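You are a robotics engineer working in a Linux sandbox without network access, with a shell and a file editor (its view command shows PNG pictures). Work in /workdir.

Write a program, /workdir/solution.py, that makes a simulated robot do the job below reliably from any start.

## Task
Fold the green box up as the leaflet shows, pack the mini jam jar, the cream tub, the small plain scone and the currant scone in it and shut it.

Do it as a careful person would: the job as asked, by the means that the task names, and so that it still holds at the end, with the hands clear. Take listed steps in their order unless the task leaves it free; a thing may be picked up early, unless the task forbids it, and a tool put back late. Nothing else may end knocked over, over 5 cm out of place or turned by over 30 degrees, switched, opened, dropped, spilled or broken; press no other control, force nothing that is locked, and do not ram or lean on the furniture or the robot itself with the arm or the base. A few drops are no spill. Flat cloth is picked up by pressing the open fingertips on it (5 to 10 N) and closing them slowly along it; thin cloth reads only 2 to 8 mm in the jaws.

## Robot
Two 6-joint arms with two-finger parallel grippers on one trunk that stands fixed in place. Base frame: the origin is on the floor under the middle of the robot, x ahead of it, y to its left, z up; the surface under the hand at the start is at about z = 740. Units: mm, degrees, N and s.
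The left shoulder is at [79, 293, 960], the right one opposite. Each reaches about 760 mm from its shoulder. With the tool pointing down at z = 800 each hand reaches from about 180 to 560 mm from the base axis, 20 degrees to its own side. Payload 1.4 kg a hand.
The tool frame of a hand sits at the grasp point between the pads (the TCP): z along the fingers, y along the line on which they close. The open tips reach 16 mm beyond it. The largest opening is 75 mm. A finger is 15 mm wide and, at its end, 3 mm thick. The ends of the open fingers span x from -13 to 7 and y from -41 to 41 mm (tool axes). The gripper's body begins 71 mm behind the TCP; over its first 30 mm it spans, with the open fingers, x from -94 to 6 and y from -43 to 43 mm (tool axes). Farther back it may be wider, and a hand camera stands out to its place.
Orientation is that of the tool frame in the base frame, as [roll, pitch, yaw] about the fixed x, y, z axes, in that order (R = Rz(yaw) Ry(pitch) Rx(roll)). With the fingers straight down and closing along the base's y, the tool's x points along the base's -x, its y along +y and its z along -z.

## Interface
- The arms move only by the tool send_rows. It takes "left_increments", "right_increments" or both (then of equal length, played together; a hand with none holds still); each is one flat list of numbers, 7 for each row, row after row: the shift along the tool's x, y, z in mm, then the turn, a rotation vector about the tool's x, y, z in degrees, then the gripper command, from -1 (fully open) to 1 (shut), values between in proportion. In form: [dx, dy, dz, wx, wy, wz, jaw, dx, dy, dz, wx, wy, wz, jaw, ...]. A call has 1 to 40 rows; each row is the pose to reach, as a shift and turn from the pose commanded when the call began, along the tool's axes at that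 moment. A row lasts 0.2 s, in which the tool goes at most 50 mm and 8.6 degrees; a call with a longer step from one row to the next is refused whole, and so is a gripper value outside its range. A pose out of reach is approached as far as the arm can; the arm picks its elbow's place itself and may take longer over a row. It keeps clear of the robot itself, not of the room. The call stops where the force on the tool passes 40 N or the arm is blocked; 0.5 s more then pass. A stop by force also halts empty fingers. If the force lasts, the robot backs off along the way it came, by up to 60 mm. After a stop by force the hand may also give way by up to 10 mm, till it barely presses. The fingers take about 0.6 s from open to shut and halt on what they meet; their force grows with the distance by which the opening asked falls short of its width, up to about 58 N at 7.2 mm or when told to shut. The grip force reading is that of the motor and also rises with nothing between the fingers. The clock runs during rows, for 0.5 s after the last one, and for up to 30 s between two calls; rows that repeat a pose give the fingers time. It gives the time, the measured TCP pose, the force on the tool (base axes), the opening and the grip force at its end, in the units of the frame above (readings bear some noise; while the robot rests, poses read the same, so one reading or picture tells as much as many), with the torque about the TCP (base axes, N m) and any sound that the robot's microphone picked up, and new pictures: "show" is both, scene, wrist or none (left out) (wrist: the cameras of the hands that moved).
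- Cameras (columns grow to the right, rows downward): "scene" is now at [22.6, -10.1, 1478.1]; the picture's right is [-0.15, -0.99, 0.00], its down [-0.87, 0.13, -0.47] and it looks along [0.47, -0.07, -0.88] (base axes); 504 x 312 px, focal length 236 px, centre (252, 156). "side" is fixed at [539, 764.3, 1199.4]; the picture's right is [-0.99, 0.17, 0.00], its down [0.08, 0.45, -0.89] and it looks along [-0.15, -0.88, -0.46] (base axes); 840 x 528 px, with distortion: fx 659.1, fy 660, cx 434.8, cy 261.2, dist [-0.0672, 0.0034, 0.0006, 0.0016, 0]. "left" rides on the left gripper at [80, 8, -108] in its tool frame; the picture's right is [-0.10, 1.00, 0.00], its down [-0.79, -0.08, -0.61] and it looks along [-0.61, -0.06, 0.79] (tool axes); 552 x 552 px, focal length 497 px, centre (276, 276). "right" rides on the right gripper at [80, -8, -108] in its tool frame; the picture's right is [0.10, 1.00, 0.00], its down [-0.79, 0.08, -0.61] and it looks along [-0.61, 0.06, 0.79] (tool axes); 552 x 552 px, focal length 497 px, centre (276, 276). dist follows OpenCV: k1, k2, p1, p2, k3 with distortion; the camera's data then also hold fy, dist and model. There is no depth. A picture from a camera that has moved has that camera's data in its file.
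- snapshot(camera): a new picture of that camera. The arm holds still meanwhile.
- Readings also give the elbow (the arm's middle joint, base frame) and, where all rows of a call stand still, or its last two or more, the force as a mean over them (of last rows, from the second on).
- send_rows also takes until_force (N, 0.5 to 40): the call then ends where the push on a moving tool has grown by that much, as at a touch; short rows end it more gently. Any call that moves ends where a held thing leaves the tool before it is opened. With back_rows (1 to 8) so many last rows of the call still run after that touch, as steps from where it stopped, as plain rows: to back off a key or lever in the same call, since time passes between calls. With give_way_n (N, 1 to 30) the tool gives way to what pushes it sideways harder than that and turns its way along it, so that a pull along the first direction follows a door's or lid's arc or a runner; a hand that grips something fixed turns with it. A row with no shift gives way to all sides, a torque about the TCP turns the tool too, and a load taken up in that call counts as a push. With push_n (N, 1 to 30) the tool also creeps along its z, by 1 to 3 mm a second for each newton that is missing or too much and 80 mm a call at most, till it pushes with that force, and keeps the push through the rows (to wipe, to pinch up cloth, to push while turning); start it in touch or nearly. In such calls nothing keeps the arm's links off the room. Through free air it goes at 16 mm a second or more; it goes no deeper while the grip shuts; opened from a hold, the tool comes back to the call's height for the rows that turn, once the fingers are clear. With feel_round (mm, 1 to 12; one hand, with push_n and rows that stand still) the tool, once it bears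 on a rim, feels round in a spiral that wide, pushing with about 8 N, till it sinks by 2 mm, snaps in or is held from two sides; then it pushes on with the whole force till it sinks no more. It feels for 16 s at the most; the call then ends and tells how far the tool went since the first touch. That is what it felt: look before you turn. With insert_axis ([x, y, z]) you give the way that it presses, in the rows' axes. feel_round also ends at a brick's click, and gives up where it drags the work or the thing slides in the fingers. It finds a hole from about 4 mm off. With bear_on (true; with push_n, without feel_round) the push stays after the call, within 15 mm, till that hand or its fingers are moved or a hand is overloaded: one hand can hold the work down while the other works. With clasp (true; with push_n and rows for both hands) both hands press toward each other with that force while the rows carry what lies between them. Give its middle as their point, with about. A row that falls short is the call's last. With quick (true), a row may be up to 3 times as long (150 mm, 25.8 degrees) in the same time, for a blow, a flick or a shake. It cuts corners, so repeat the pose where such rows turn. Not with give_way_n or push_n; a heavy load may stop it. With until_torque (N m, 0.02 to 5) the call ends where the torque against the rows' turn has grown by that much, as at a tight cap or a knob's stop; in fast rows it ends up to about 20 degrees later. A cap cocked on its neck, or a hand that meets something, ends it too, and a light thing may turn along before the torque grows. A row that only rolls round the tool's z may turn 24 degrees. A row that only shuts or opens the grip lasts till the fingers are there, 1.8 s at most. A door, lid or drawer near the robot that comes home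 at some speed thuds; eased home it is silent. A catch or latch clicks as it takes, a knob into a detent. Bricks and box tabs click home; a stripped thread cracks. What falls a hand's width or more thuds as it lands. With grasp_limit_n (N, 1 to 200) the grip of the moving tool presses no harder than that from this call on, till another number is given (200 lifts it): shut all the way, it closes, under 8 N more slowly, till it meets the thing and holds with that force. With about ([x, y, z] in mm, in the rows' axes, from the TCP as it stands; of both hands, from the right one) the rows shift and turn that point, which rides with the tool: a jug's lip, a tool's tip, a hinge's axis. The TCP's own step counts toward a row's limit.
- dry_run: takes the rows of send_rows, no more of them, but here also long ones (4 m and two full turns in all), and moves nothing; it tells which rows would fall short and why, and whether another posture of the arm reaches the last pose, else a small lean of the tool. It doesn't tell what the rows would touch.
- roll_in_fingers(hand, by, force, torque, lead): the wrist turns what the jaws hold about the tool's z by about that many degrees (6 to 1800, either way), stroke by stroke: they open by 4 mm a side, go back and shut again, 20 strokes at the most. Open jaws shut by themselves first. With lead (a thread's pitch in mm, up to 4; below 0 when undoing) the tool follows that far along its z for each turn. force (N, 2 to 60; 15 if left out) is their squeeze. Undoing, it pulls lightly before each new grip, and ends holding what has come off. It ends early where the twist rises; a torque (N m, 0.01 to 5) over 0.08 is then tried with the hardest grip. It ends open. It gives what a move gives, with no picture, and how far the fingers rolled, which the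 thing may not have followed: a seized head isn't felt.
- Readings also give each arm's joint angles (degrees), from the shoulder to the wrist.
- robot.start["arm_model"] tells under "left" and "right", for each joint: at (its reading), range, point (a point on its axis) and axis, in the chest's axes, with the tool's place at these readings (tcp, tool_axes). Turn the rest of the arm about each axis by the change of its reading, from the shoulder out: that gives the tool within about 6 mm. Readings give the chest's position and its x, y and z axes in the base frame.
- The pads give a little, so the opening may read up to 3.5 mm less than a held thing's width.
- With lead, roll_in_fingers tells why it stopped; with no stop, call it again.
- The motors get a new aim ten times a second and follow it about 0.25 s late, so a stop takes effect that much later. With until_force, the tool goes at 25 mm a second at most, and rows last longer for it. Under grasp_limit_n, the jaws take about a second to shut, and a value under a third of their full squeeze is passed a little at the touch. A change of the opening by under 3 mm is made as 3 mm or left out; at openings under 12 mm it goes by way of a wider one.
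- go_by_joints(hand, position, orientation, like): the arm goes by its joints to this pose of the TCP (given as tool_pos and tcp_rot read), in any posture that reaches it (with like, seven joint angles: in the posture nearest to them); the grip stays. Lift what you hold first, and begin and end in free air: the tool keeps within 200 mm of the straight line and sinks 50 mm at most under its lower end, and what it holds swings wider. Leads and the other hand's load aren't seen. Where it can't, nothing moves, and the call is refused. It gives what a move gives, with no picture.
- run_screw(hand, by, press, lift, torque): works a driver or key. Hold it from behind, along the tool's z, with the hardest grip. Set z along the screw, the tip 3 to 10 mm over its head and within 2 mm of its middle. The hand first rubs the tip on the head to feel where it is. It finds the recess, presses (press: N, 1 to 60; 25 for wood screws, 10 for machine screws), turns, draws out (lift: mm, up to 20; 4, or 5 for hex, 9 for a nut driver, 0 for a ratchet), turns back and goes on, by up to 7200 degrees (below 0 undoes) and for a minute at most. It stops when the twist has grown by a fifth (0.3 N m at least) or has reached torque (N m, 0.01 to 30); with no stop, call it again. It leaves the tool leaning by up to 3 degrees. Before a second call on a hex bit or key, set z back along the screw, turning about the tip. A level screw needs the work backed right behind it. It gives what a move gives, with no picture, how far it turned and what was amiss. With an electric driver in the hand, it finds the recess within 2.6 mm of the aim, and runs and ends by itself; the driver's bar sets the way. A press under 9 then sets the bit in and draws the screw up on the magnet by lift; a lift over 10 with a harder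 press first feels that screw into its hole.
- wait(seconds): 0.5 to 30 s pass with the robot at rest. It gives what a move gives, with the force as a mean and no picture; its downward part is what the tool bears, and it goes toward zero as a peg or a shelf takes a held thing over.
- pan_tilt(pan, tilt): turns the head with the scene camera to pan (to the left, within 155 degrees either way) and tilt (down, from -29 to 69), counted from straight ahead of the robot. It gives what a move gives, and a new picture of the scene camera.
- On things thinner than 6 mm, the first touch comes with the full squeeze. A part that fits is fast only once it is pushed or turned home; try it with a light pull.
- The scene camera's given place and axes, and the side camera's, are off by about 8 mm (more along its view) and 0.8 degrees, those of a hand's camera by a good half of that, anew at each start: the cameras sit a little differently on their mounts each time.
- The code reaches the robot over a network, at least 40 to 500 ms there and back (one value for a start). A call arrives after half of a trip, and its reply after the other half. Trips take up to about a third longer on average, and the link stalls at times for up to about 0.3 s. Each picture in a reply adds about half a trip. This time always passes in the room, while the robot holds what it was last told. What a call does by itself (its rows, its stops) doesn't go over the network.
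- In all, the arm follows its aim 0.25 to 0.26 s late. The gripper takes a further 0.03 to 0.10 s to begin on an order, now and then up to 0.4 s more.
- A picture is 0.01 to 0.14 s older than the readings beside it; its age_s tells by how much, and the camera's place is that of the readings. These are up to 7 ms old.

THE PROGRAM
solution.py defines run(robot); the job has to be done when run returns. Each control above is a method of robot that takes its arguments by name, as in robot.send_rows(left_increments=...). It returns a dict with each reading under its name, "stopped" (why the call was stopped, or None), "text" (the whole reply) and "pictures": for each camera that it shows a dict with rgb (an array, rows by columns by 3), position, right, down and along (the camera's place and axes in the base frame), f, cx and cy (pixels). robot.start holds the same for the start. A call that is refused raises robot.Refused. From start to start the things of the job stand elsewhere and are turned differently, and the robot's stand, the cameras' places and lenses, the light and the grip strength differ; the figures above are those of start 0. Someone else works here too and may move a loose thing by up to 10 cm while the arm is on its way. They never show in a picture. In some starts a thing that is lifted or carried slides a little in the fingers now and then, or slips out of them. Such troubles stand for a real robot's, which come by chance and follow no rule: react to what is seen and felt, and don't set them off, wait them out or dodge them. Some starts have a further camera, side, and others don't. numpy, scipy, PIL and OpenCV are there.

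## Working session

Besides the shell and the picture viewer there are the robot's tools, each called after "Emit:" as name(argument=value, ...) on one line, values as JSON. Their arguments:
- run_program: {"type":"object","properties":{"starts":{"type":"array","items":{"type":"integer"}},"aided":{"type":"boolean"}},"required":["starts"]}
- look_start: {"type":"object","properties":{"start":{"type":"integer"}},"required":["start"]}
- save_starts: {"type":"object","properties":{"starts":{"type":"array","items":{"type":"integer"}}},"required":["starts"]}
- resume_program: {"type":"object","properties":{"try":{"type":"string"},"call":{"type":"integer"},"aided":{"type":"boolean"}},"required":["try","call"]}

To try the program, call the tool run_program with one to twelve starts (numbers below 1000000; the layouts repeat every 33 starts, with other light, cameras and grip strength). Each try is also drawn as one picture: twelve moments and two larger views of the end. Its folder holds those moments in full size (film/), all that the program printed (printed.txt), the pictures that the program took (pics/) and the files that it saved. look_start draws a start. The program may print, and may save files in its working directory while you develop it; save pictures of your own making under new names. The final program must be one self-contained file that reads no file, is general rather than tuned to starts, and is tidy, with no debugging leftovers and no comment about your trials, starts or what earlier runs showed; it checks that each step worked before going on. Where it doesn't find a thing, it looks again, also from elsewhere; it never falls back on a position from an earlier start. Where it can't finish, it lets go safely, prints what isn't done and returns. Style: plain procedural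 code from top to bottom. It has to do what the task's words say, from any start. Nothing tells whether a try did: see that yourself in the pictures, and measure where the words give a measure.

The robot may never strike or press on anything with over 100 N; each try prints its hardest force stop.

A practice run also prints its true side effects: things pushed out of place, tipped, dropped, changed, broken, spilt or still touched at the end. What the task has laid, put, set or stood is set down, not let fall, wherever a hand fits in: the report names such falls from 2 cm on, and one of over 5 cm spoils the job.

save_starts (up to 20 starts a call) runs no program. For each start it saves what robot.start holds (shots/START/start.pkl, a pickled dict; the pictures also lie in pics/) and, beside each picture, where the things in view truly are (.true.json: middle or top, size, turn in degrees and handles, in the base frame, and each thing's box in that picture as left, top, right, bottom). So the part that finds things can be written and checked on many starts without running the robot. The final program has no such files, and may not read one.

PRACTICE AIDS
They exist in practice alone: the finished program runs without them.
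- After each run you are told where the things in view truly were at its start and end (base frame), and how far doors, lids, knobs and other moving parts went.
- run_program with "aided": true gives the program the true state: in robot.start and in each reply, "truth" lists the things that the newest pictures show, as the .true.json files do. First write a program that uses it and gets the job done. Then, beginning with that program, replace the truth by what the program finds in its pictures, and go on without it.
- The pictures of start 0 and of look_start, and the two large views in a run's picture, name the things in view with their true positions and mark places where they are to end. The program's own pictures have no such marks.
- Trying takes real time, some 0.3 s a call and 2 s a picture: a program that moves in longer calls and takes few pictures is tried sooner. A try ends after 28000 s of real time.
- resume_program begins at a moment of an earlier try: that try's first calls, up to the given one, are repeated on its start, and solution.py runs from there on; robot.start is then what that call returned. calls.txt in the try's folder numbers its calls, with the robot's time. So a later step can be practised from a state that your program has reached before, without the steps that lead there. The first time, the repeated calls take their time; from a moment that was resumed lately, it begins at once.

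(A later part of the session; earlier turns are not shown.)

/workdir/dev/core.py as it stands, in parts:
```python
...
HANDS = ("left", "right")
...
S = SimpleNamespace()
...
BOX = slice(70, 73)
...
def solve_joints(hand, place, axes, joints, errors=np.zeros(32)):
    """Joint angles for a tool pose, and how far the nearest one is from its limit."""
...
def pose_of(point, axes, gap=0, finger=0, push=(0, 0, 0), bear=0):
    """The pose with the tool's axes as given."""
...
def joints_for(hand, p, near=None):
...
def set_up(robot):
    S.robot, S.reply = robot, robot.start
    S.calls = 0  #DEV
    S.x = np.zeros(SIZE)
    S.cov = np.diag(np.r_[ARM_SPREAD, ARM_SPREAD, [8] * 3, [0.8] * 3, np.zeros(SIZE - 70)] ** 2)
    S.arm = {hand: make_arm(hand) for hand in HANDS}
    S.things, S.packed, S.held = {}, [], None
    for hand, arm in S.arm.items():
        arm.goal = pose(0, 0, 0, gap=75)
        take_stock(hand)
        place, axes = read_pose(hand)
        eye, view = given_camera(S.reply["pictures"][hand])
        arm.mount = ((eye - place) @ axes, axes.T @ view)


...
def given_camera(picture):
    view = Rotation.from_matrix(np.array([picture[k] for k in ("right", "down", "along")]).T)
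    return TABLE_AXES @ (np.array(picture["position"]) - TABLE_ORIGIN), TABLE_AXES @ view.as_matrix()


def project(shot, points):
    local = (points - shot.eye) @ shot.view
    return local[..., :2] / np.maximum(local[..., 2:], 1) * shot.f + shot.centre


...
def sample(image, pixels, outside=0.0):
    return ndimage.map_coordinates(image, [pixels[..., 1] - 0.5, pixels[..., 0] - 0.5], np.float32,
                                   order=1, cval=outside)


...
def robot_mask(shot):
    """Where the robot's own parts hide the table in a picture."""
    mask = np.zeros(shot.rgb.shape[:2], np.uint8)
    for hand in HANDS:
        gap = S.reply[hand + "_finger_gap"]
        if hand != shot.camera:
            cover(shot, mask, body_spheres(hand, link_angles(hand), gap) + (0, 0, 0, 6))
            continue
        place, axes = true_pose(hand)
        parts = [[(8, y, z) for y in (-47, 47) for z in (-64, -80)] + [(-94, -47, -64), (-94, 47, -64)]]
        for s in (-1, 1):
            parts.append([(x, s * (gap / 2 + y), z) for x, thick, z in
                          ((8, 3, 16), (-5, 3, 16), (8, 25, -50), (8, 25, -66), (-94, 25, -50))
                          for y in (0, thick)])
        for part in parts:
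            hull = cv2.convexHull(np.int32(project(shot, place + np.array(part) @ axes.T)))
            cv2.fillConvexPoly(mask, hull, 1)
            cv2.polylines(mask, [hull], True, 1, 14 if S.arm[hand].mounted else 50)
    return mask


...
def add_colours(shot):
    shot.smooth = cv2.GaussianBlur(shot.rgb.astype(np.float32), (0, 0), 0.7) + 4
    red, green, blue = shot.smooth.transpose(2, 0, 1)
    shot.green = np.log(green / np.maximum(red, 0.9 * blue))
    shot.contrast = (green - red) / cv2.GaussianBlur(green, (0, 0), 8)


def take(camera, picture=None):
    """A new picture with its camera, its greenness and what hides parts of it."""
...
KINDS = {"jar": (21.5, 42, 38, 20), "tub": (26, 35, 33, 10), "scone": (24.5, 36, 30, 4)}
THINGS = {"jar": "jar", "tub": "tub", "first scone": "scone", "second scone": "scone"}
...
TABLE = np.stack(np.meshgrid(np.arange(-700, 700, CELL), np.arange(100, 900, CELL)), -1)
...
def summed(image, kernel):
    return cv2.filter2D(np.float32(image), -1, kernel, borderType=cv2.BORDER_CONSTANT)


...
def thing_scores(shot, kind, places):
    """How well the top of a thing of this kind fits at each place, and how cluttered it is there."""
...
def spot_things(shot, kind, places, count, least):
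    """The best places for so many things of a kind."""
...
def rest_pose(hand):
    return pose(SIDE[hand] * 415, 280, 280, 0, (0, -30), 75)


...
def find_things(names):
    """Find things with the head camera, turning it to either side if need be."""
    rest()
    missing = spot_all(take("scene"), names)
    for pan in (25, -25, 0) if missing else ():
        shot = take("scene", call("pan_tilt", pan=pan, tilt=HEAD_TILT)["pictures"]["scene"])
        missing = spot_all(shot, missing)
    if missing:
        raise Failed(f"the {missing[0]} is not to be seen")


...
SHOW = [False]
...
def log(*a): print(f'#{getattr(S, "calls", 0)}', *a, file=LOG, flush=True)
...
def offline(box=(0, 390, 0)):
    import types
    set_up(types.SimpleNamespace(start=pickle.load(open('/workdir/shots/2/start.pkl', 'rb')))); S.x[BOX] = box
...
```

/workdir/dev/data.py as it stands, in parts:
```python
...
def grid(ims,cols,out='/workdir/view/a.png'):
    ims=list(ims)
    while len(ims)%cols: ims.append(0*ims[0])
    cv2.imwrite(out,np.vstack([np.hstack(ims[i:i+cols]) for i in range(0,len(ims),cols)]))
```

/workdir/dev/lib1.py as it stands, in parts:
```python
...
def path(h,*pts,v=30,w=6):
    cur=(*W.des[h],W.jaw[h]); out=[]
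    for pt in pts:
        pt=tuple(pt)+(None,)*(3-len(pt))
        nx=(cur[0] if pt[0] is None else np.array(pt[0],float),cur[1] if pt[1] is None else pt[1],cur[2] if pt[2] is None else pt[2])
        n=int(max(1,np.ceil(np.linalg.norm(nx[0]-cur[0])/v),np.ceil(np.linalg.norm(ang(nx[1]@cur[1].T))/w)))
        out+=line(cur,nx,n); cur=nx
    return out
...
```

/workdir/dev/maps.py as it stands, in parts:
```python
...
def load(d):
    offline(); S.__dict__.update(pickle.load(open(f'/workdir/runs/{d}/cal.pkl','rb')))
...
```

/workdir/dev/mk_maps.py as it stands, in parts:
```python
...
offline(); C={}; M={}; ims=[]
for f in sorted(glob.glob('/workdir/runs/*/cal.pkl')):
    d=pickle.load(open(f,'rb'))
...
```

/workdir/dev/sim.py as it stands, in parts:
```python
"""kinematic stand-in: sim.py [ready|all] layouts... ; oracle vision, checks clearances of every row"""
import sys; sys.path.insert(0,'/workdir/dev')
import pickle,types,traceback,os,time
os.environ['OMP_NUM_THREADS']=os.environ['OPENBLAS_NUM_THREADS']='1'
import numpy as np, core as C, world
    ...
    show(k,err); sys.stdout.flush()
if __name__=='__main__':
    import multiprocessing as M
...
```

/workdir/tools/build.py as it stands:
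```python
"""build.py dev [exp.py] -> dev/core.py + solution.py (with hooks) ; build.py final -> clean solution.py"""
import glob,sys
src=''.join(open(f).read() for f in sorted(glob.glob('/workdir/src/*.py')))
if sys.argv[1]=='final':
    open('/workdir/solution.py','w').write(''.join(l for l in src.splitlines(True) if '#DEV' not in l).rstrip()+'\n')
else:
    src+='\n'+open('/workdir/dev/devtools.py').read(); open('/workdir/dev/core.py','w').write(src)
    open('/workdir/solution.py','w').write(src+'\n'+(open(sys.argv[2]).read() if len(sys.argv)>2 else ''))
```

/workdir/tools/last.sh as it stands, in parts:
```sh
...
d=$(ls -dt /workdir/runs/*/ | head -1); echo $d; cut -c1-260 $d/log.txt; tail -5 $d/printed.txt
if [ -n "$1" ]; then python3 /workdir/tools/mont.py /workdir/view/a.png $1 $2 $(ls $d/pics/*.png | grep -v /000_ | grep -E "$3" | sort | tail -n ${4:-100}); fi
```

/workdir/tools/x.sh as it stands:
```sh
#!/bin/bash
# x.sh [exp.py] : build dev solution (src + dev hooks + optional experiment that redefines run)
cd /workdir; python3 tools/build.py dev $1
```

View /workdir/view/a.png

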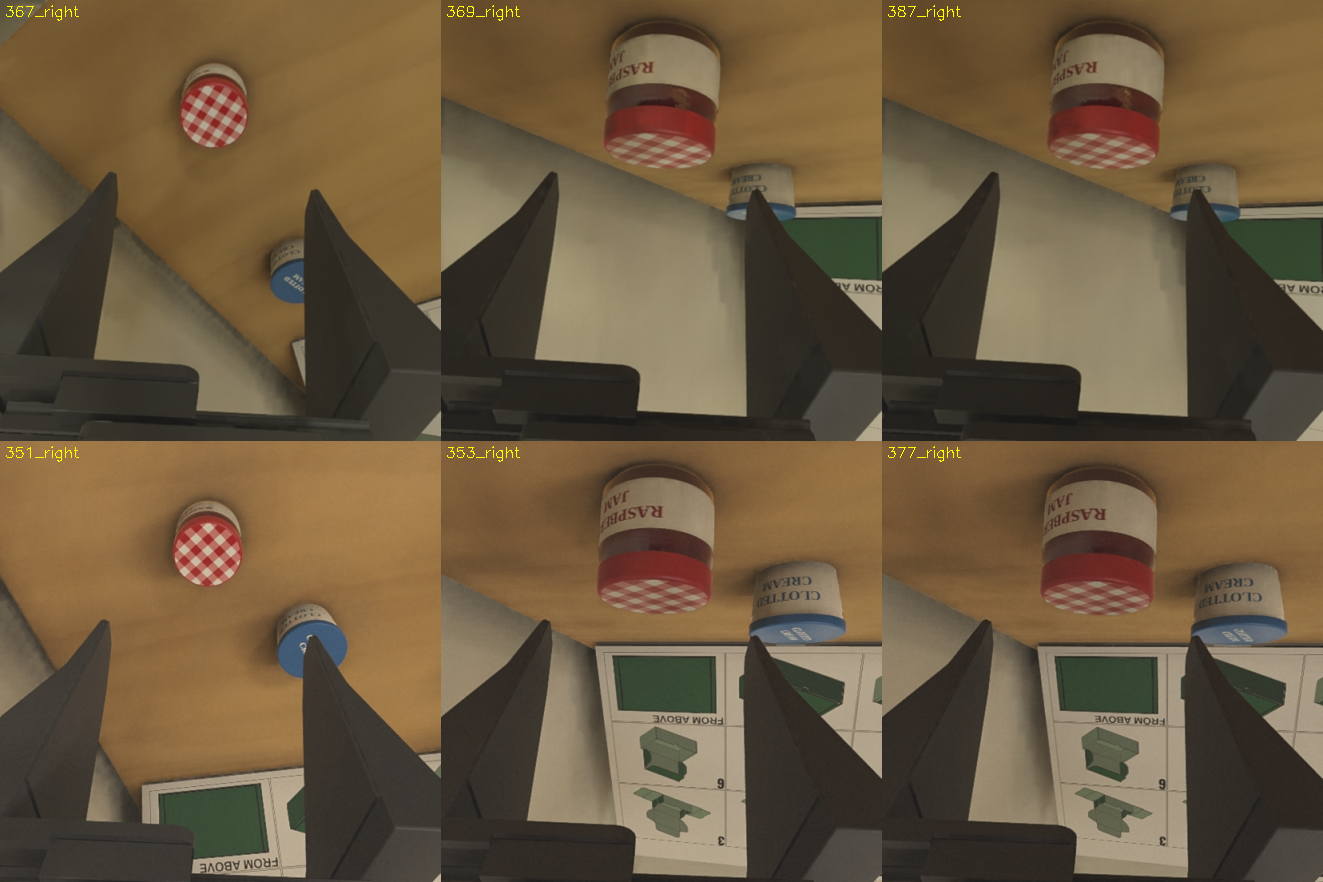

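```bash
cd /workdir && sed -n '325,332p' runs/099_start400/calls.txt | cut -c1-200; cat runs/099_start400/pics/369_right.json; grep -n 'def link_angles' -A6 src/b_model.py; grep -n 'def solve_joints' -A22 src/b_model.py; grep -n 'def read_pose' -A14 src/b_model.py; grep -n 'def offline' -A12 dev/devtools.py
```

```text
325 686.4 s snapshot
326 691.0 s send_rows
327 691.1 s snapshot
328 694.5 s send_rows
329 694.7 s snapshot
330 697.3 s send_rows
331 697.5 s snapshot
332 700.5 s send_rows
{"position": [201.0, -312.8, 830.5], "right": [0.5705, 0.815, -0.1017], "down": [0.254, -0.0573, 0.9656], "along": [0.7811, -0.5767, -0.2397], "f": 496.6, "cx": 276.0, "cy": 276.0, "age_s": 0.038}209:def link_angles(hand):
210-    return read_joints(hand) - BACKLASH * S.arm[hand].way
211-
212-
213-def true_pose(hand):
214-    return chain(hand, link_angles(hand), arm_errors(hand))[:2]
215-
191:def solve_joints(hand, place, axes, joints, errors=np.zeros(32)):
192-    """Joint angles for a tool pose, and how far the nearest one is from its limit."""
193-    for _ in range(40):
194-        got_place, got_axes, points, joint_axes, _ = chain(hand, joints, errors)
195-        miss = np.r_[place - got_place, 3.5 * turn_vector(axes @ got_axes.T)]
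196-        if abs(miss).max() < 0.1:
197-            return joints, joint_margin(hand, joints)
198-        slope = np.r_[np.radians(np.cross(joint_axes, got_place - points)).T, 3.5 * joint_axes.T]
199-        step = np.linalg.solve(slope.T @ slope + 0.005 * np.eye(6), slope.T @ miss)
200-        joints = joints + step * min(1, 20 / abs(step).max())
201-    return joints, -99.0
202-
203-
204-def read_joints(hand):
205-    rough = np.array(S.reply[hand + "_joint angles"])[JOINTS]
206-    return solve_joints(hand, *read_pose(hand), rough)[0]
207-
208-
209-def link_angles(hand):
210-    return read_joints(hand) - BACKLASH * S.arm[hand].way
211-
212-
213-def true_pose(hand):
148:def read_pose(hand):
149-    place = TABLE_AXES @ (np.array(S.reply[hand + "_tool_pos"]) - TABLE_ORIGIN)
150-    axes = Rotation.from_euler("xyz", S.reply[hand + "_tcp_rot"], degrees=True).as_matrix()
151-    return place, TABLE_AXES @ axes
152-
153-
154-def make_arm(hand):
155-    model = S.reply["arm_model"][hand]
156-    chest = np.array(S.reply["chest position"]) - TABLE_ORIGIN
157-    axes = np.array(model["axis"])[JOINTS] @ TABLE_AXES.T
158-    points = (np.r_[np.array(model["point"])[JOINTS], [model["tcp"]]] + chest) @ TABLE_AXES.T
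159-    limits = np.array(model["range"])[JOINTS]
160-    limits[2, 0] = STRAIGHTEST_ELBOW
161-    return SimpleNamespace(
162-        zero=np.array(model["at"])[JOINTS], limits=limits,
54:def offline(box=(0, 390, 0)):
55-    import types
56-    set_up(types.SimpleNamespace(start=pickle.load(open('/workdir/shots/2/start.pkl', 'rb')))); S.x[BOX] = box
57-def peek(tag='', cam='side'):
58-    seen = {}
59-    for c in cam.split('+'): call('snapshot', camera=c); seen.update(TRUTH)
60-    TRUTH.update(seen); truth(tag)
61-
62-def note_move(plans):
63-    if LOG is None: return
64-    with open('moves.txt', 'a') as f:
65-        for h in plans:
66-            a = S.arm[h]; c = solve_joints(h, *a.command, a.joints)[0]
```

```bash
cd /workdir && cat > dev/mk_looks.py <<'E'
"""recorded looks at things -> dev/looks.pkl"""
import sys,glob,json,pickle,re,os; sys.path.insert(0,'/workdir/dev')
from core import *
import core
from numpy import array
offline(); R=[]
for d in sorted(glob.glob('/workdir/runs/*/')):
    if int(d.split('/')[-2][:3])<92 or not os.path.exists(d+'cal.pkl'): continue
    f=d+('laid_out.pkl' if os.path.exists(d+'laid_out.pkl') else 'ready.pkl' if os.path.exists(d+'ready.pkl') else 'cal.pkl')
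    S.__dict__.update(pickle.load(open(f,'rb')))
    calls=[l.split() for l in open(d+'calls.txt')]; ns=[int(c[0]) for c in calls if len(c)>3 and c[3] in('snapshot','pan_tilt')]
    pics=sorted(p for p in glob.glob(d+'pics/*.png') if not p.split('/')[-1].startswith('000'))
    if len(ns)!=len(pics): print(d,len(ns),len(pics)); continue
    pic=dict(zip(ns,pics)); last=None; J={h:joints_for(h,rest_pose(h))[0] for h in HANDS}; scenes=0
    for l in open(d+'log.txt'):
        m=re.match(r'#(\d+) (close|spotted|grasp) (.*)',l)
        if not m: continue
        n=int(m[1])
        if m[2]=='grasp': lean=float(m[3].split()[-1]); last=None; continue
        j=json.load(open(pic[n][:-3]+'json')); j['rgb']=cv2.imread(pic[n])[...,::-1]; cam=pic[n].split('_')[-1][:-4]; Q=dict(J)
        if m[2]=='close':
            name,rest_=m[3].split(' [',1); found=eval('['+rest_.replace('] [','],['))[1]
            eye,view=given_camera(j); axes=view@S.arm[cam].mount[1].T; place=eye-axes@S.arm[cam].mount[0]
            Q[cam],mg=solve_joints(cam,place,axes,joints_for(cam,pose_of(place,axes))[0])
            if last is None and not found: print('not seen',pic[n]); continue
            info=dict(kind=THINGS[name],second=last is not None,place=found[0] if last is None else last,got=found[0] if found else None,lean=lean); last=info['place']
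        else:
            things=eval(m[3].rsplit(' [',1)[0]); scenes+=1
            if len(things)<4 or scenes not in (1,4,9): continue
            info=dict(things=things)
        core.link_angles=lambda h:Q[h]; S.reply={h+'_finger_gap':75 for h in HANDS}
        s=take(cam,j); R.append(dict(info,path=pic[n],camera=cam,eye=s.eye,view=s.view,f=s.f,centre=s.centre,hidden=np.packbits(s.hidden,axis=1),box=S.x[BOX].copy()))
pickle.dump(R,open('/workdir/dev/looks.pkl','wb')); print(len(R),sum(r['camera']=='scene' for r in R),sum(r.get('second',False) for r in R))
E
tools/x.sh; python3 dev/mk_looks.py
```

```text
633 90 268
```

```bash
cd /workdir && cat > dev/bench.py <<'E'
"""bench.py [override.py] [hand] [scene] : margins of the thing detector on recorded pictures"""
import os; os.environ['OMP_NUM_THREADS']=os.environ['OPENBLAS_NUM_THREADS']='1'
import sys,pickle,types; sys.path.insert(0,'/workdir/dev')
import core as C, data
from core import *
SHOW[0]=False
for a in sys.argv[1:]:
    if a.endswith('.py'): exec(open(a).read(),C.__dict__)
R=pickle.load(open('/workdir/dev/looks.pkl','rb'))
def shot(r):
    s=types.SimpleNamespace(**r); s.rgb=cv2.imread(r['path'])[...,::-1]; s.hidden=np.unpackbits(r['hidden'],axis=1)[:,:s.rgb.shape[1]]; C.add_colours(s); return s
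def scores(s,kind,places):
    fit,cl=C.thing_scores(s,kind,places); return fit-(0.8 if s.camera=='scene' else 0.3)*cl
def hand(r):
    s=shot(r); span=14 if r['second'] else 60; st=np.arange(-span-75,span+75,1.5); P=r['place']+np.stack(np.meshgrid(st,st),-1)
    f=[p for p in C.spot_things(s,r['kind'],P,2,0.05) if np.linalg.norm(p-r['place'])<40]; sc=scores(s,r['kind'],P); d=np.linalg.norm(P-r['place'],axis=2)
    way=r['place']-s.eye[:2]; el=np.degrees(np.arctan2(s.eye[2]-35,np.linalg.norm(way))); way/=np.linalg.norm(way); e=f[0]-r['place'] if f else np.array([99,99.])
    return r['kind'],r['second'],el,sc[d<14].max(),e@way,e@way[::-1]*0+np.cross(np.r_[way,0],np.r_[e,0])[2],r['path'][14:]
def scene(k):
    if isinstance(k,dict): s=shot(k); T=[(THINGS[n],p) for n,p in k['things'].items()]; tag=k['path'][14:].replace('/pics','')[:-10]
    else:
        st,T=data.load(k); s=C.take('scene',st['pictures']['scene']); T=[(kind,t['xy']) for n,t in T.items() for kind in KINDS if kind in n]; tag=k
    out=[]
    for kind in KINDS:
        sc=scores(s,kind,TABLE)
        for p in [p for kk,p in T if kk==kind]:
            d=np.linalg.norm(TABLE-p,axis=2); px=project(s,np.array([[*(p+o),30] for o in ((0,0),(25,0),(-25,0),(0,25),(0,-25))]))
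            if sample(s.hidden,px,1).max()==0: out.append((kind,True,float(sc[d<30].max()),tag))
            sc[d<45]=0
        out.append((kind,False,float(sc.max()),(tag,*TABLE[np.unravel_index(sc.argmax(),sc.shape)].astype(int).tolist())))
    return out
if __name__=='__main__':
    import multiprocessing as M
    with M.Pool(2) as Pl:
        if 'hand' in sys.argv:
            H=Pl.map(hand,[r for r in R if r['camera']!='scene'])
            for kind in KINDS:
                for second,lo,hi in ((False,0,91),(True,38,91),(True,0,38)):
                    h=[x for x in H if x[0]==kind and x[1]==second and lo<x[2]<=hi]
                    if not h: continue
                    a=np.array([x[2:6] for x in h]); w=min(h,key=lambda x:x[3])
                    print(f'{kind:5} {"2nd" if second else "1st"} n={len(h):3} el {a[:,0].min():.0f}-{a[:,0].max():.0f} score',np.percentile(a[:,1],(0,10,50)).round(2),'along',np.percentile(a[:,2],(0,10,50,90,100)).round(1),'across',np.percentile(a[:,3],(0,50,100)).round(1),w[-1])
        if 'scene' in sys.argv:
            for name,ks in (('runs',[r for r in R if r['camera']=='scene']),('shots',data.STARTS)):
                O=sum(Pl.map(scene,ks),[])
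                for kind in KINDS:
                    print(name,kind,'true',[(round(o[2],2),o[3]) for o in sorted((o for o in O if o[:2]==(kind,True)),key=lambda o:o[2])[:4]],'\n      false',[(round(o[2],2),o[3]) for o in sorted((o for o in O if o[:2]==(kind,False)),key=lambda o:-o[2])[:3]])
E
time python3 dev/bench.py hand scene
```

```text
jar   1st n= 82 el 49-71 score [0.8 0.9 1. ] along [-10.6  -1.3  -0.1   1.    2.8] across [-2.2  1.   5.7] 096_start380/pics/097_right.png
jar   2nd n= 38 el 39-50 score [-0.1  0.7  0.8] along [ -5.2  -4.4  -2.2   4.9 120.5] across [-138.1    0.5    4. ] 096_start387/pics/363_right.png
jar   2nd n= 44 el 19-38 score [-0.1  0.5  0.6] along [-19.2 -18.1  -8.6  10.5 123.8] across [-95.5  -0.1   2.1] 099_start400/pics/363_right.png
tub   1st n= 59 el 44-72 score [0.8 0.8 0.9] along [-6.  -1.4 -0.2  0.9  2.2] across [-1.4  1.2  7.1] 093_start351/pics/356_right.png
tub   2nd n= 36 el 38-46 score [-0.   0.7  0.8] along [-6.2 -3.  -1.6  1.9 47.6] across [-131.7    1.6    5.6] 092_start347/pics/064_right.png
tub   2nd n= 23 el 18-35 score [0.2 0.3 0.4] along [-10.9  -8.4  -4.5  -1.5   6.1] across [-2.   1.4  5.2] 099_start417/pics/357_right.png
scone 1st n=134 el 34-71 score [0.5 0.7 0.8] along [-3.4 -2.  -0.3  1.5  3.2] across [-3.9 -1.7  0.8] 092_start359/pics/105_left.png
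scone 2nd n= 55 el 39-44 score [0.5 0.6 0.7] along [-5.4 -1.9  0.1  2.3  4.1] across [-3.6 -0.6  2.2] 093_start340/pics/407_left.png
scone 2nd n= 72 el 13-38 score [0.1 0.6 0.8] along [-13.7  -2.5   0.8   5.3  27.3] across [-14.9  -0.7  20.2] 092_start352/pics/357_left.png
runs jar true [(0.63, '096_start380/076'), (0.65, '096_start380/036'), (0.65, '092_start347/038'), (0.67, '099_start413/037')] 
      false [(0.34, ('093_start334/047', -688, 360)), (0.34, ('093_start334/085', -688, 360)), (0.32, ('092_start359/152', -608, 512))]
runs tub true [(0.53, '092_start359/068'), (0.53, '092_start359/042'), (0.55, '099_start425/039'), (0.55, '099_start425/080')] 
      false [(0.0, ('096_start377/079', -700, 484)), (0.0, ('096_start389/080', -684, 152)), (0.0, ('099_start413/077', -580, 160))]
runs scone true [(0.42, '092_start339/080'), (0.43, '092_start359/068'), (0.45, '092_start359/152'), (0.48, '092_start359/152')] 
      false [(0.42, ('099_start425/039', -532, 412)), (0.41, ('099_start425/080', -536, 412)), (0.36, ('093_start343/164', -428, 400))]
shots jar true [(0.67, 83), (0.7, 2000), (0.7, 97), (0.74, 20)] 
      false [(0.45, (29, -644, 476)), (0.42, (2000, -588, 532)), (0.38, (5, -572, 384))]
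shots tub true [(0.48, 2013), (0.5, 29), (0.54, 2011), (0.59, 61)] 
      false [(0.19, (105, 320, 372)), (0.19, (2, 392, 492)), (0.16, (97, 436, 472))]
shots scone true [(0.42, 81), (0.51, 94), (0.51, 114), (0.52, 7)] 
      false [(0.64, (72, -480, 420)), (0.5, (80, -396, 448)), (0.44, (26, -444, 460))]
real	0m40.578s
user	1m13.284s
sys	0m2.662s
```

```bash
cd /workdir && cat > /tmp/t1.py <<'E'
import sys; sys.path.insert(0,'/workdir/dev')
from bench import *
rows=[]
for r in R[::3]:
    s=shot(r); v=s.smooth[s.hidden==0]; red=np.log(v[:,0]/v[:,1]); yel=np.log(v[:,1]/v[:,2]); w=(red>.1)&(red<.42)&(yel>.35)
    if w.mean()<.15: continue
    m=np.median(v[w],0); u=m/(1-.9*(m/259)**2.2)**(1/2.2)
    rows.append((s.camera=='scene',*m,np.log(m[0]/m[1]),np.log(m[1]/m[2]),np.log(u[0]/u[1]),np.log(u[1]/u[2]),s.rgb.max()))
a=np.array(rows)
for sc in (1,0):
    b=a[a[:,0]==sc]; b=b[np.argsort(b[:,2])]
    for part in np.array_split(b,5): print(sc,part[:,1:].mean(0).round(2),part[:,4:8].std(0).round(2))
E
python3 /tmp/t1.py
```

```text
1 [135.1 104.7  63.8   0.3   0.5   0.3   0.5 244.3] [0. 0. 0. 0.]
1 [145.9 111.4  67.4   0.3   0.5   0.3   0.6 252.4] [0.  0.1 0.1 0.1]
1 [144.8 115.3  70.9   0.2   0.5   0.3   0.5 254.1] [0. 0. 0. 0.]
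1 [155.3 123.3  75.5   0.2   0.5   0.3   0.6 255. ] [0. 0. 0. 0.]
1 [167.3 135.6  84.    0.2   0.5   0.3   0.6 255. ] [0. 0. 0. 0.]
0 [126.9  97.6  59.9   0.3   0.5   0.3   0.5 198.6] [0. 0. 0. 0.]
0 [142.2 109.5  66.2   0.3   0.5   0.3   0.6 205.4] [0. 0. 0. 0.]
0 [152.  117.3  71.2   0.3   0.5   0.3   0.6 223.7] [0. 0. 0. 0.]
0 [159.9 124.7  74.9   0.2   0.5   0.3   0.6 229.1] [0. 0. 0. 0.]
0 [180.7 141.6  84.7   0.2   0.5   0.4   0.6 238.7] [0.  0.  0.1 0. ]
```

```bash
cd /workdir && cat > /tmp/t2.py <<'E'
import sys,json,glob; sys.path.insert(0,'/workdir/dev')
from bench import *
import core
np.set_printoptions(precision=3)
offline(); J={h:joints_for(h,rest_pose(h))[0] for h in HANDS}; core.link_angles=lambda h:J[h]; S.reply={h+'_finger_gap':75 for h in HANDS}
L=pickle.load(open('/workdir/dev/layouts.pkl','rb')); R=[r for r in R if '097_' not in r['path']]
for d in sorted(glob.glob('/workdir/runs/097_*/')):
    k=int(d.split('start')[1][:-1])%33; p=d+'pics/004_scene.png'; j=json.load(open(p[:-3]+'json')); j['rgb']=cv2.imread(p)[...,::-1]; s=take('scene',j)
    R.append(dict(things=L[k]['things'],path=p,camera='scene',eye=s.eye,view=s.view,f=s.f,centre=s.centre,hidden=np.packbits(s.hidden,axis=1),box=L[k]['box']))
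pickle.dump(R,open('/workdir/dev/looks.pkl','wb'))
for r in [r for r in R if r['camera']=='scene' and ('start999' in r['path'] or 'start387' in r['path'] or 'start378' in r['path'])]:
    s=shot(r); px=project(s,np.dstack([TABLE,0*TABLE[...,0]])[30:140,90:300]); v=np.stack([sample(s.smooth[...,k],px) for k in range(3)],-1)[sample(s.hidden,px,1)==0]
    red=np.log(v[:,0]/v[:,1]); yel=np.log(v[:,1]/v[:,2]); v=v[(red>.1)&(red<.42)&(yel>.28)]; print(r['path'][14:])
    for lo in range(70,230,25):
        m=v[(v[:,1]>lo)&(v[:,1]<lo+25)]
        if len(m)>60:
            m=np.median(m,0); o=[]
            for c in (0,.6,.9): u=m/(1-c*(m/259)**2.2)**(1/2.2); o+=[np.log(u[:2]/u[1:])]
            print('  ',m.round(),*o)
E
python3 /tmp/t2.py
```

```text
096_start378/pics/041_scene.png
   [117.  91.  55.] [0.255 0.505] [0.277 0.524] [0.289 0.534]
   [131. 103.  62.] [0.238 0.508] [0.265 0.533] [0.282 0.547]
096_start378/pics/081_scene.png
   [117.  91.  55.] [0.254 0.505] [0.276 0.524] [0.289 0.534]
   [130. 103.  62.] [0.238 0.507] [0.265 0.532] [0.282 0.546]
096_start387/pics/039_scene.png
   [115.  91.  60.] [0.232 0.414] [0.252 0.431] [0.264 0.441]
   [139. 111.  72.] [0.22  0.436] [0.251 0.464] [0.269 0.479]
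   [153. 123.  80.] [0.214 0.43 ] [0.251 0.466] [0.276 0.486]
096_start387/pics/079_scene.png
   [116.  92.  61.] [0.231 0.419] [0.251 0.437] [0.263 0.446]
   [139. 111.  72.] [0.22  0.434] [0.25  0.463] [0.269 0.478]
   [153. 123.  80.] [0.214 0.431] [0.252 0.466] [0.276 0.487]
097_start999/pics/004_scene.png
   [120.  91.  57.] [0.28  0.469] [0.305 0.487] [0.319 0.497]
   [143. 109.  66.] [0.268 0.5  ] [0.305 0.529] [0.328 0.545]
   [160. 123.  75.] [0.263 0.496] [0.313 0.534] [0.347 0.556]
   [198. 159. 100.] [0.219 0.464] [0.298 0.534] [0.365 0.578]
   [220. 186. 126.] [0.167 0.394] [0.258 0.491] [0.358 0.562]
   [231. 199. 142.] [0.148 0.338] [0.247 0.445] [0.376 0.533]
```

```bash
cd /workdir && cat > /tmp/det.py <<'E'
import os
P=dict(c=.75,wr=.13,wy=.16,s0=.01,s1=.07,sy=-.14,sr=.4,burn=1,jl=30,tl=30,sl=20,sh=34,cw=1)
P.update(eval(os.environ.get('P','{}')))
KINDS = {"jar": (21.5, 42, P['jl'], 20), "tub": (26, 35, P['tl'], 10), "scone": (21.5, P['sh'], P['sl'], 4)}
def disc(radius, cell, smear=np.zeros(2)):
    count = int((radius + np.linalg.norm(smear)) / cell) + 1
    offsets = np.stack(np.meshgrid(*[np.arange(-count, count + 1) * cell] * 2), -1)
    nearest = np.clip(offsets @ smear / (smear @ smear + 1e-9), -1, 1)[..., None] * smear
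    return np.clip((radius - np.linalg.norm(offsets - nearest, axis=2)) / cell + 0.5, 0, 1).astype(np.float32)
def plan_view(shot, places, z):
    pixels = project(shot, np.dstack([places, np.full(places.shape[:2], z)]))
    blur = 2 / (places[0, 1, 0] - places[0, 0, 0])
    colours = np.array([cv2.GaussianBlur(sample(shot.smooth[..., k], pixels, 100), (0, 0), blur) for k in range(3)])
    red, green, blue = np.log(colours) - np.log(1 - P['c'] * (colours / 259) ** 2.2) / 2.2
    red, yellow, seen = red - green, green - blue, sample(shot.hidden, pixels, 1) == 0
    wood = seen & (red > 0.1) & (red < 0.48) & (yellow > 0.3)
    tint = (np.median(red[wood]), np.median(yellow[wood])) if wood.mean() > 0.1 else (0.3, 0.54)
    view = SimpleNamespace(red=red - tint[0], yellow=yellow - tint[1], seen=seen, glare=(colours[0] > 243) & (colours[2] > 170))
    view.wood = seen & (abs(view.red + 0.04) < P['wr']) & (abs(view.yellow) < P['wy'])
    view.card = seen & (sample(shot.green, pixels) > 0.13) & (view.yellow > -0.55)
    return view
def thing_scores(shot, kind, places):
    radius, top, low, _ = KINDS[kind]
    cell, z = places[0, 1, 0] - places[0, 0, 0], (top + low) / 2
    view = plan_view(shot, places, z)
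    if kind == "tub":
        match = np.clip((-view.red - view.yellow - 0.92) / 0.15, 0, 1)
    elif kind == "jar":
        match = np.clip((view.red - view.yellow - 0.22) / 0.15, 0, 1) * (view.red > -0.08)
    else:
        plain = view.wood & (view.red > -0.07)
        around = summed(view.red * plain, disc(80, cell)) / (summed(plain, disc(80, cell)) + 1)
        match = np.clip((view.red - around - P['s0']) / P['s1'], 0, 1) * (view.yellow > P['sy']) * (view.red < P['sr'])
        if P['burn']: match = np.maximum(match, view.glare)
    match = match * view.seen
    clutter = view.seen & ~view.wood & (summed(view.card, disc(7, cell)) < 0.5)
    smear = (places.mean((0, 1)) - shot.eye[:2]) * (top - z) / (shot.eye[2] - z) * (shot.camera != "scene")
    def share(image, inner, outer, least):
        kernel = disc(outer, cell, smear)
        if inner:
            hole = disc(inner, cell, smear)
            kernel -= np.pad(hole, (len(kernel) - len(hole)) // 2)
        return summed(image, kernel) / np.maximum(summed(view.seen, kernel), least * kernel.sum())
    return (share(match, 0, radius, 0.7) - share(match, radius + 3, radius + 16, 0.5),
            P['cw']*share(clutter, radius + 22, radius + 50, 0.5))
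E
sed -i 's/^SHOW\[0\]=False/SHOW[0]=False; np.set_printoptions(precision=2)/' dev/bench.py; python3 dev/bench.py /tmp/det.py hand scene
```

```text
jar   1st n= 81 el 49-71 score [0.89 0.95 0.98] along [-9.7 -0.4  1.   2.   4. ] across [-2.2  1.1  5.9] 099_start413/pics/098_right.png
jar   2nd n= 38 el 39-50 score [-0.11  0.79  0.9 ] along [ -3.   -2.4  -0.1   7.2 120.5] across [-138.1    0.5    4.2] 096_start387/pics/363_right.png
jar   2nd n= 44 el 19-38 score [-0.14  0.65  0.78] along [-14.   -3.2   1.    4.6 123.8] across [-95.5  -0.2   2.1] 099_start400/pics/363_right.png
tub   1st n= 59 el 44-72 score [0.79 0.83 0.9 ] along [-5.8 -1.1  0.   1.2  2.4] across [-1.4  1.3  7.2] 093_start351/pics/356_right.png
tub   2nd n= 36 el 38-46 score [-0.03  0.63  0.75] along [-5.6 -2.3 -1.   2.4 47.6] across [-131.7    1.6    5.5] 092_start347/pics/064_right.png
tub   2nd n= 23 el 18-35 score [0.24 0.27 0.4 ] along [-6.9 -3.4 -1.8  1.1  7.2] across [-1.3  1.5  4.2] 092_start337/pics/341_right.png
scone 1st n=134 el 34-71 score [0.61 0.7  0.76] along [-4.9 -2.4 -0.1  1.8  5.9] across [-5.  -0.1  5.1] 093_start343/pics/096_left.png
scone 2nd n= 55 el 39-44 score [0.56 0.61 0.66] along [-5.4 -1.7  0.6  3.3  7.4] across [-3.5  1.1  4.3] 093_start343/pics/418_left.png
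scone 2nd n= 71 el 13-38 score [-0.    0.56  0.66] along [ -7.4  -2.7   2.    5.4 123. ] across [-124.8    0.3    4.7] 092_start352/pics/357_left.png
runs jar true [(0.63, '096_start380/076'), (0.64, '096_start380/036'), (0.65, '092_start347/038'), (0.66, '099_start413/037')] 
      false [(0.41, ('093_start334/047', -688, 360)), (0.4, ('093_start334/085', -692, 352)), (0.4, ('097_start991/004', -684, 360))]
runs tub true [(0.56, '099_start425/039'), (0.56, '092_start359/068'), (0.56, '099_start425/080'), (0.56, '092_start359/042')] 
      false [(0.22, ('097_start1001/004', 364, 404)), (0.08, ('097_start991/004', 276, 536)), (0.07, ('093_start343/075', -52, 304))]
runs scone true [(0.42, '092_start339/080'), (0.42, '092_start353/044'), (0.44, '092_start353/081'), (0.48, '092_start339/042')] 
      false [(0.48, ('097_start991/004', -428, 680)), (0.42, ('099_start425/039', -536, 416)), (0.4, ('099_start425/080', -532, 412))]
shots jar true [(0.67, 83), (0.69, 2000), (0.69, 97), (0.73, 20)] 
      false [(0.48, (29, -648, 480)), (0.39, (2000, -592, 536)), (0.39, (5, -572, 384))]
shots tub true [(0.53, 29), (0.56, 2011), (0.57, 2013), (0.58, 61)] 
      false [(0.19, (105, 320, 372)), (0.18, (97, 436, 472)), (0.16, (2, 392, 492))]
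shots scone true [(0.51, 75), (0.52, 81), (0.54, 114), (0.58, 83)] 
      false [(0.67, (72, -480, 420)), (0.66, (48, -684, 108)), (0.63, (21, -680, 240))]
```

```bash
cd /workdir && cat > /tmp/t3.py <<'E'
import sys; sys.path.insert(0,'/workdir/dev')
from bench import *
items=[]
for r in [r for r in R if r['camera']=='scene']:
    s=shot(r); fit,cl=C.thing_scores(s,'scone',TABLE); sc=fit-.8*cl
    for n,p in r['things'].items():
        if 'scone' in n:
            d=np.linalg.norm(TABLE-p,axis=2); i=np.unravel_index((sc*(d<30)).argmax(),sc.shape); items.append((True,sc[i],fit[i],cl[i],r,TABLE[i])); sc[d<45]=0
    i=np.unravel_index(sc.argmax(),sc.shape); items.append((False,sc[i],fit[i],cl[i],r,TABLE[i]))
def tiles(its,n):
    out=[];seen=set()
    for t,sc,fit,cl,r,p in its:
        key=r['path'].split('/')[3]
        if key in seen: continue
        seen.add(key); s=shot(r); st=np.arange(-90,90,1.); px=project(s,np.dstack([p+np.stack(np.meshgrid(st,-st),-1),np.full((180,180),27)])).astype(np.float32)-.5
        im=cv2.remap(s.rgb[...,::-1].copy(),px[...,0],px[...,1],cv2.INTER_CUBIC); cv2.putText(im,f'{key[-3:]} {fit:.2f} {cl:.2f}',(2,12),0,.45,(0,255,255) if t else (255,255,0)); out.append(im)
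        if len(out)==n: return out
data.grid(tiles(sorted([i for i in items if i[0]],key=lambda i:i[1]),16)+tiles(sorted([i for i in items if not i[0]],key=lambda i:-i[1]),16),8)
E
rm -f view/a.png; python3 /tmp/t3.py /tmp/det.py
```

```text
(no output)
```

View /workdir/view/a.png

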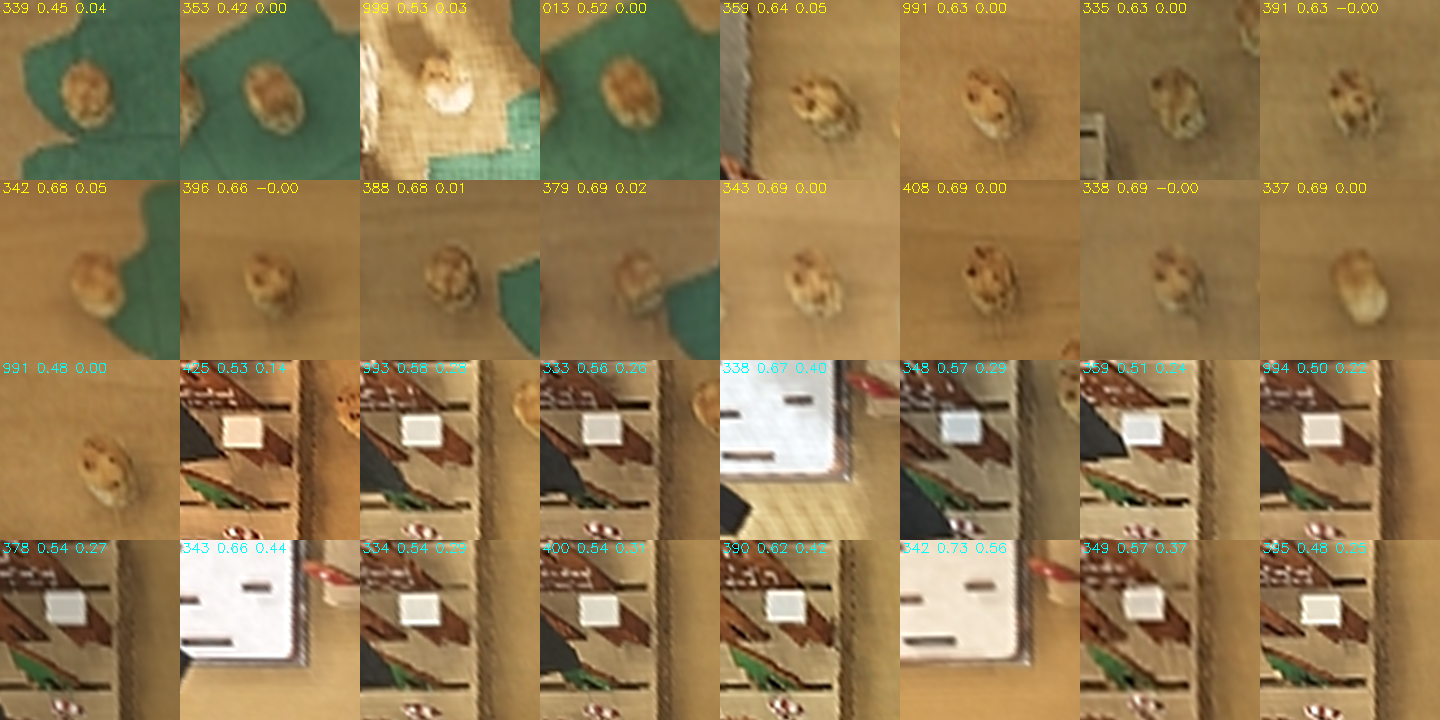

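```bash
cd /workdir && python3 - <<'E'
s=open('/tmp/det.py').read()
s=s.replace("cw=1)","cw=1,busy=.03,oc=.1)")
s=s.replace("    view.wood = seen","    view.busy = np.hypot(*np.gradient(np.log(colours[1]))) * blur / 2 > P['busy']\n    view.wood = seen")
s=s.replace("clutter = view.seen & ~view.wood &","clutter = view.seen & (view.busy | ~view.wood) &")
s=s.replace("        match = np.clip((view.red - around - P['s0'])","        around -= P['oc'] * summed(view.card, disc(45, cell)) / disc(45, cell).sum()\n        match = np.clip((view.red - around - P['s0'])")
open('/tmp/det.py','w').write(s)
s=open('dev/bench.py').read()
s=s.replace("sc[d<45]=0\n","sc[d<(55 if '097_' in str(tag) else 45)]=0\n").replace("                for kind in KINDS:\n                    print","                for kind in os.environ.get('K','jar tub scone').split():\n                    print").replace("    for kind in KINDS:\n        sc=scores","    for kind in os.environ.get('K','jar tub scone').split():\n        sc=scores")
open('dev/bench.py','w').write(s)
E
for p in "dict(busy=.03,oc=.1)" "dict(busy=.02,oc=.2)" "dict(busy=.015,oc=.3)"; do echo $p; K=scone P=$p python3 dev/bench.py /tmp/det.py scene; done
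```

```text
dict(busy=.03,oc=.1)
runs scone true [(0.48, '097_start999/004'), (0.6, '092_start359/152'), (0.6, '092_start359/068'), (0.61, '092_start359/042')] 
      false [(0.5, ('099_start425/039', -260, 284)), (0.47, ('099_start425/080', -260, 284)), (0.36, ('093_start350/080', -304, 368))]
shots scone true [(0.5, 81), (0.51, 114), (0.55, 83), (0.6, 67)] 
      false [(0.66, (48, -684, 108)), (0.63, (21, -680, 240)), (0.46, (72, -480, 420))]
dict(busy=.02,oc=.2)
runs scone true [(0.44, '097_start999/004'), (0.52, '092_start359/068'), (0.55, '092_start359/042'), (0.58, '092_start359/152')] 
      false [(0.6, ('099_start425/039', -260, 288)), (0.59, ('093_start350/040', -304, 364)), (0.59, ('093_start350/080', -304, 364))]
shots scone true [(0.46, 81), (0.49, 114), (0.54, 83), (0.6, 67)] 
      false [(0.66, (48, -684, 108)), (0.63, (21, -680, 240)), (0.6, (1, -256, 300))]
dict(busy=.015,oc=.3)
runs scone true [(0.37, '097_start999/004'), (0.47, '092_start359/068'), (0.49, '097_start991/004'), (0.49, '092_start359/042')] 
      false [(0.66, ('093_start350/040', -300, 364)), (0.66, ('097_start990/004', 128, 468)), (0.65, ('093_start348/043', 48, 528))]
shots scone true [(0.44, 81), (0.46, 114), (0.48, 67), (0.53, 83)] 
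      false [(0.75, (29, -376, 408)), (0.75, (2006, 96, 696)), (0.67, (22, -208, 560))]
```

```bash
cd /workdir && for p in "dict(busy=.03,oc=0)" "dict(busy=.03,oc=.05)" "dict(busy=.03,oc=.05,sy=-.2,s1=.05)" "dict(busy=.03,oc=.05,s0=0,sr=.3)"; do echo $p; K=scone P=$p python3 dev/bench.py /tmp/det.py scene; done
```

```text
dict(busy=.03,oc=0)
runs scone true [(0.42, '092_start339/080'), (0.42, '092_start353/044'), (0.44, '092_start353/081'), (0.48, '092_start339/042')] 
      false [(0.34, ('093_start338/041', -672, 284)), (0.32, ('093_start338/081', -672, 284)), (0.3, ('099_start425/039', -260, 280))]
shots scone true [(0.5, 81), (0.51, 75), (0.51, 114), (0.55, 83)] 
      false [(0.66, (48, -684, 108)), (0.63, (21, -680, 240)), (0.46, (72, -480, 420))]
dict(busy=.03,oc=.05)
runs scone true [(0.48, '097_start999/004'), (0.53, '092_start339/080'), (0.55, '092_start353/044'), (0.57, '092_start353/081')] 
      false [(0.4, ('099_start425/039', -260, 284)), (0.37, ('099_start425/080', -260, 284)), (0.34, ('093_start338/041', -672, 284))]
shots scone true [(0.5, 81), (0.51, 114), (0.55, 83), (0.6, 67)] 
      false [(0.66, (48, -684, 108)), (0.63, (21, -680, 240)), (0.46, (72, -480, 420))]
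dict(busy=.03,oc=.05,sy=-.2,s1=.05)
runs scone true [(0.51, '097_start999/004'), (0.58, '092_start339/080'), (0.61, '092_start353/044'), (0.63, '092_start353/081')] 
      false [(0.56, ('099_start425/039', -260, 284)), (0.52, ('099_start425/080', -260, 284)), (0.34, ('093_start338/041', -672, 284))]
shots scone true [(0.59, 81), (0.6, 83), (0.62, 114), (0.64, 2008)] 
      false [(0.66, (48, -684, 108)), (0.63, (21, -680, 240)), (0.51, (72, -480, 420))]
dict(busy=.03,oc=.05,s0=0,sr=.3)
runs scone true [(0.49, '097_start999/004'), (0.58, '092_start339/080'), (0.6, '092_start359/068'), (0.6, '092_start353/044')] 
      false [(0.49, ('099_start425/039', -260, 284)), (0.46, ('099_start425/080', -260, 284)), (0.34, ('093_start338/041', -672, 284))]
shots scone true [(0.55, 83), (0.55, 81), (0.56, 114), (0.61, 2008)] 
      false [(0.66, (48, -684, 108)), (0.63, (21, -680, 240)), (0.47, (72, -480, 420))]
```

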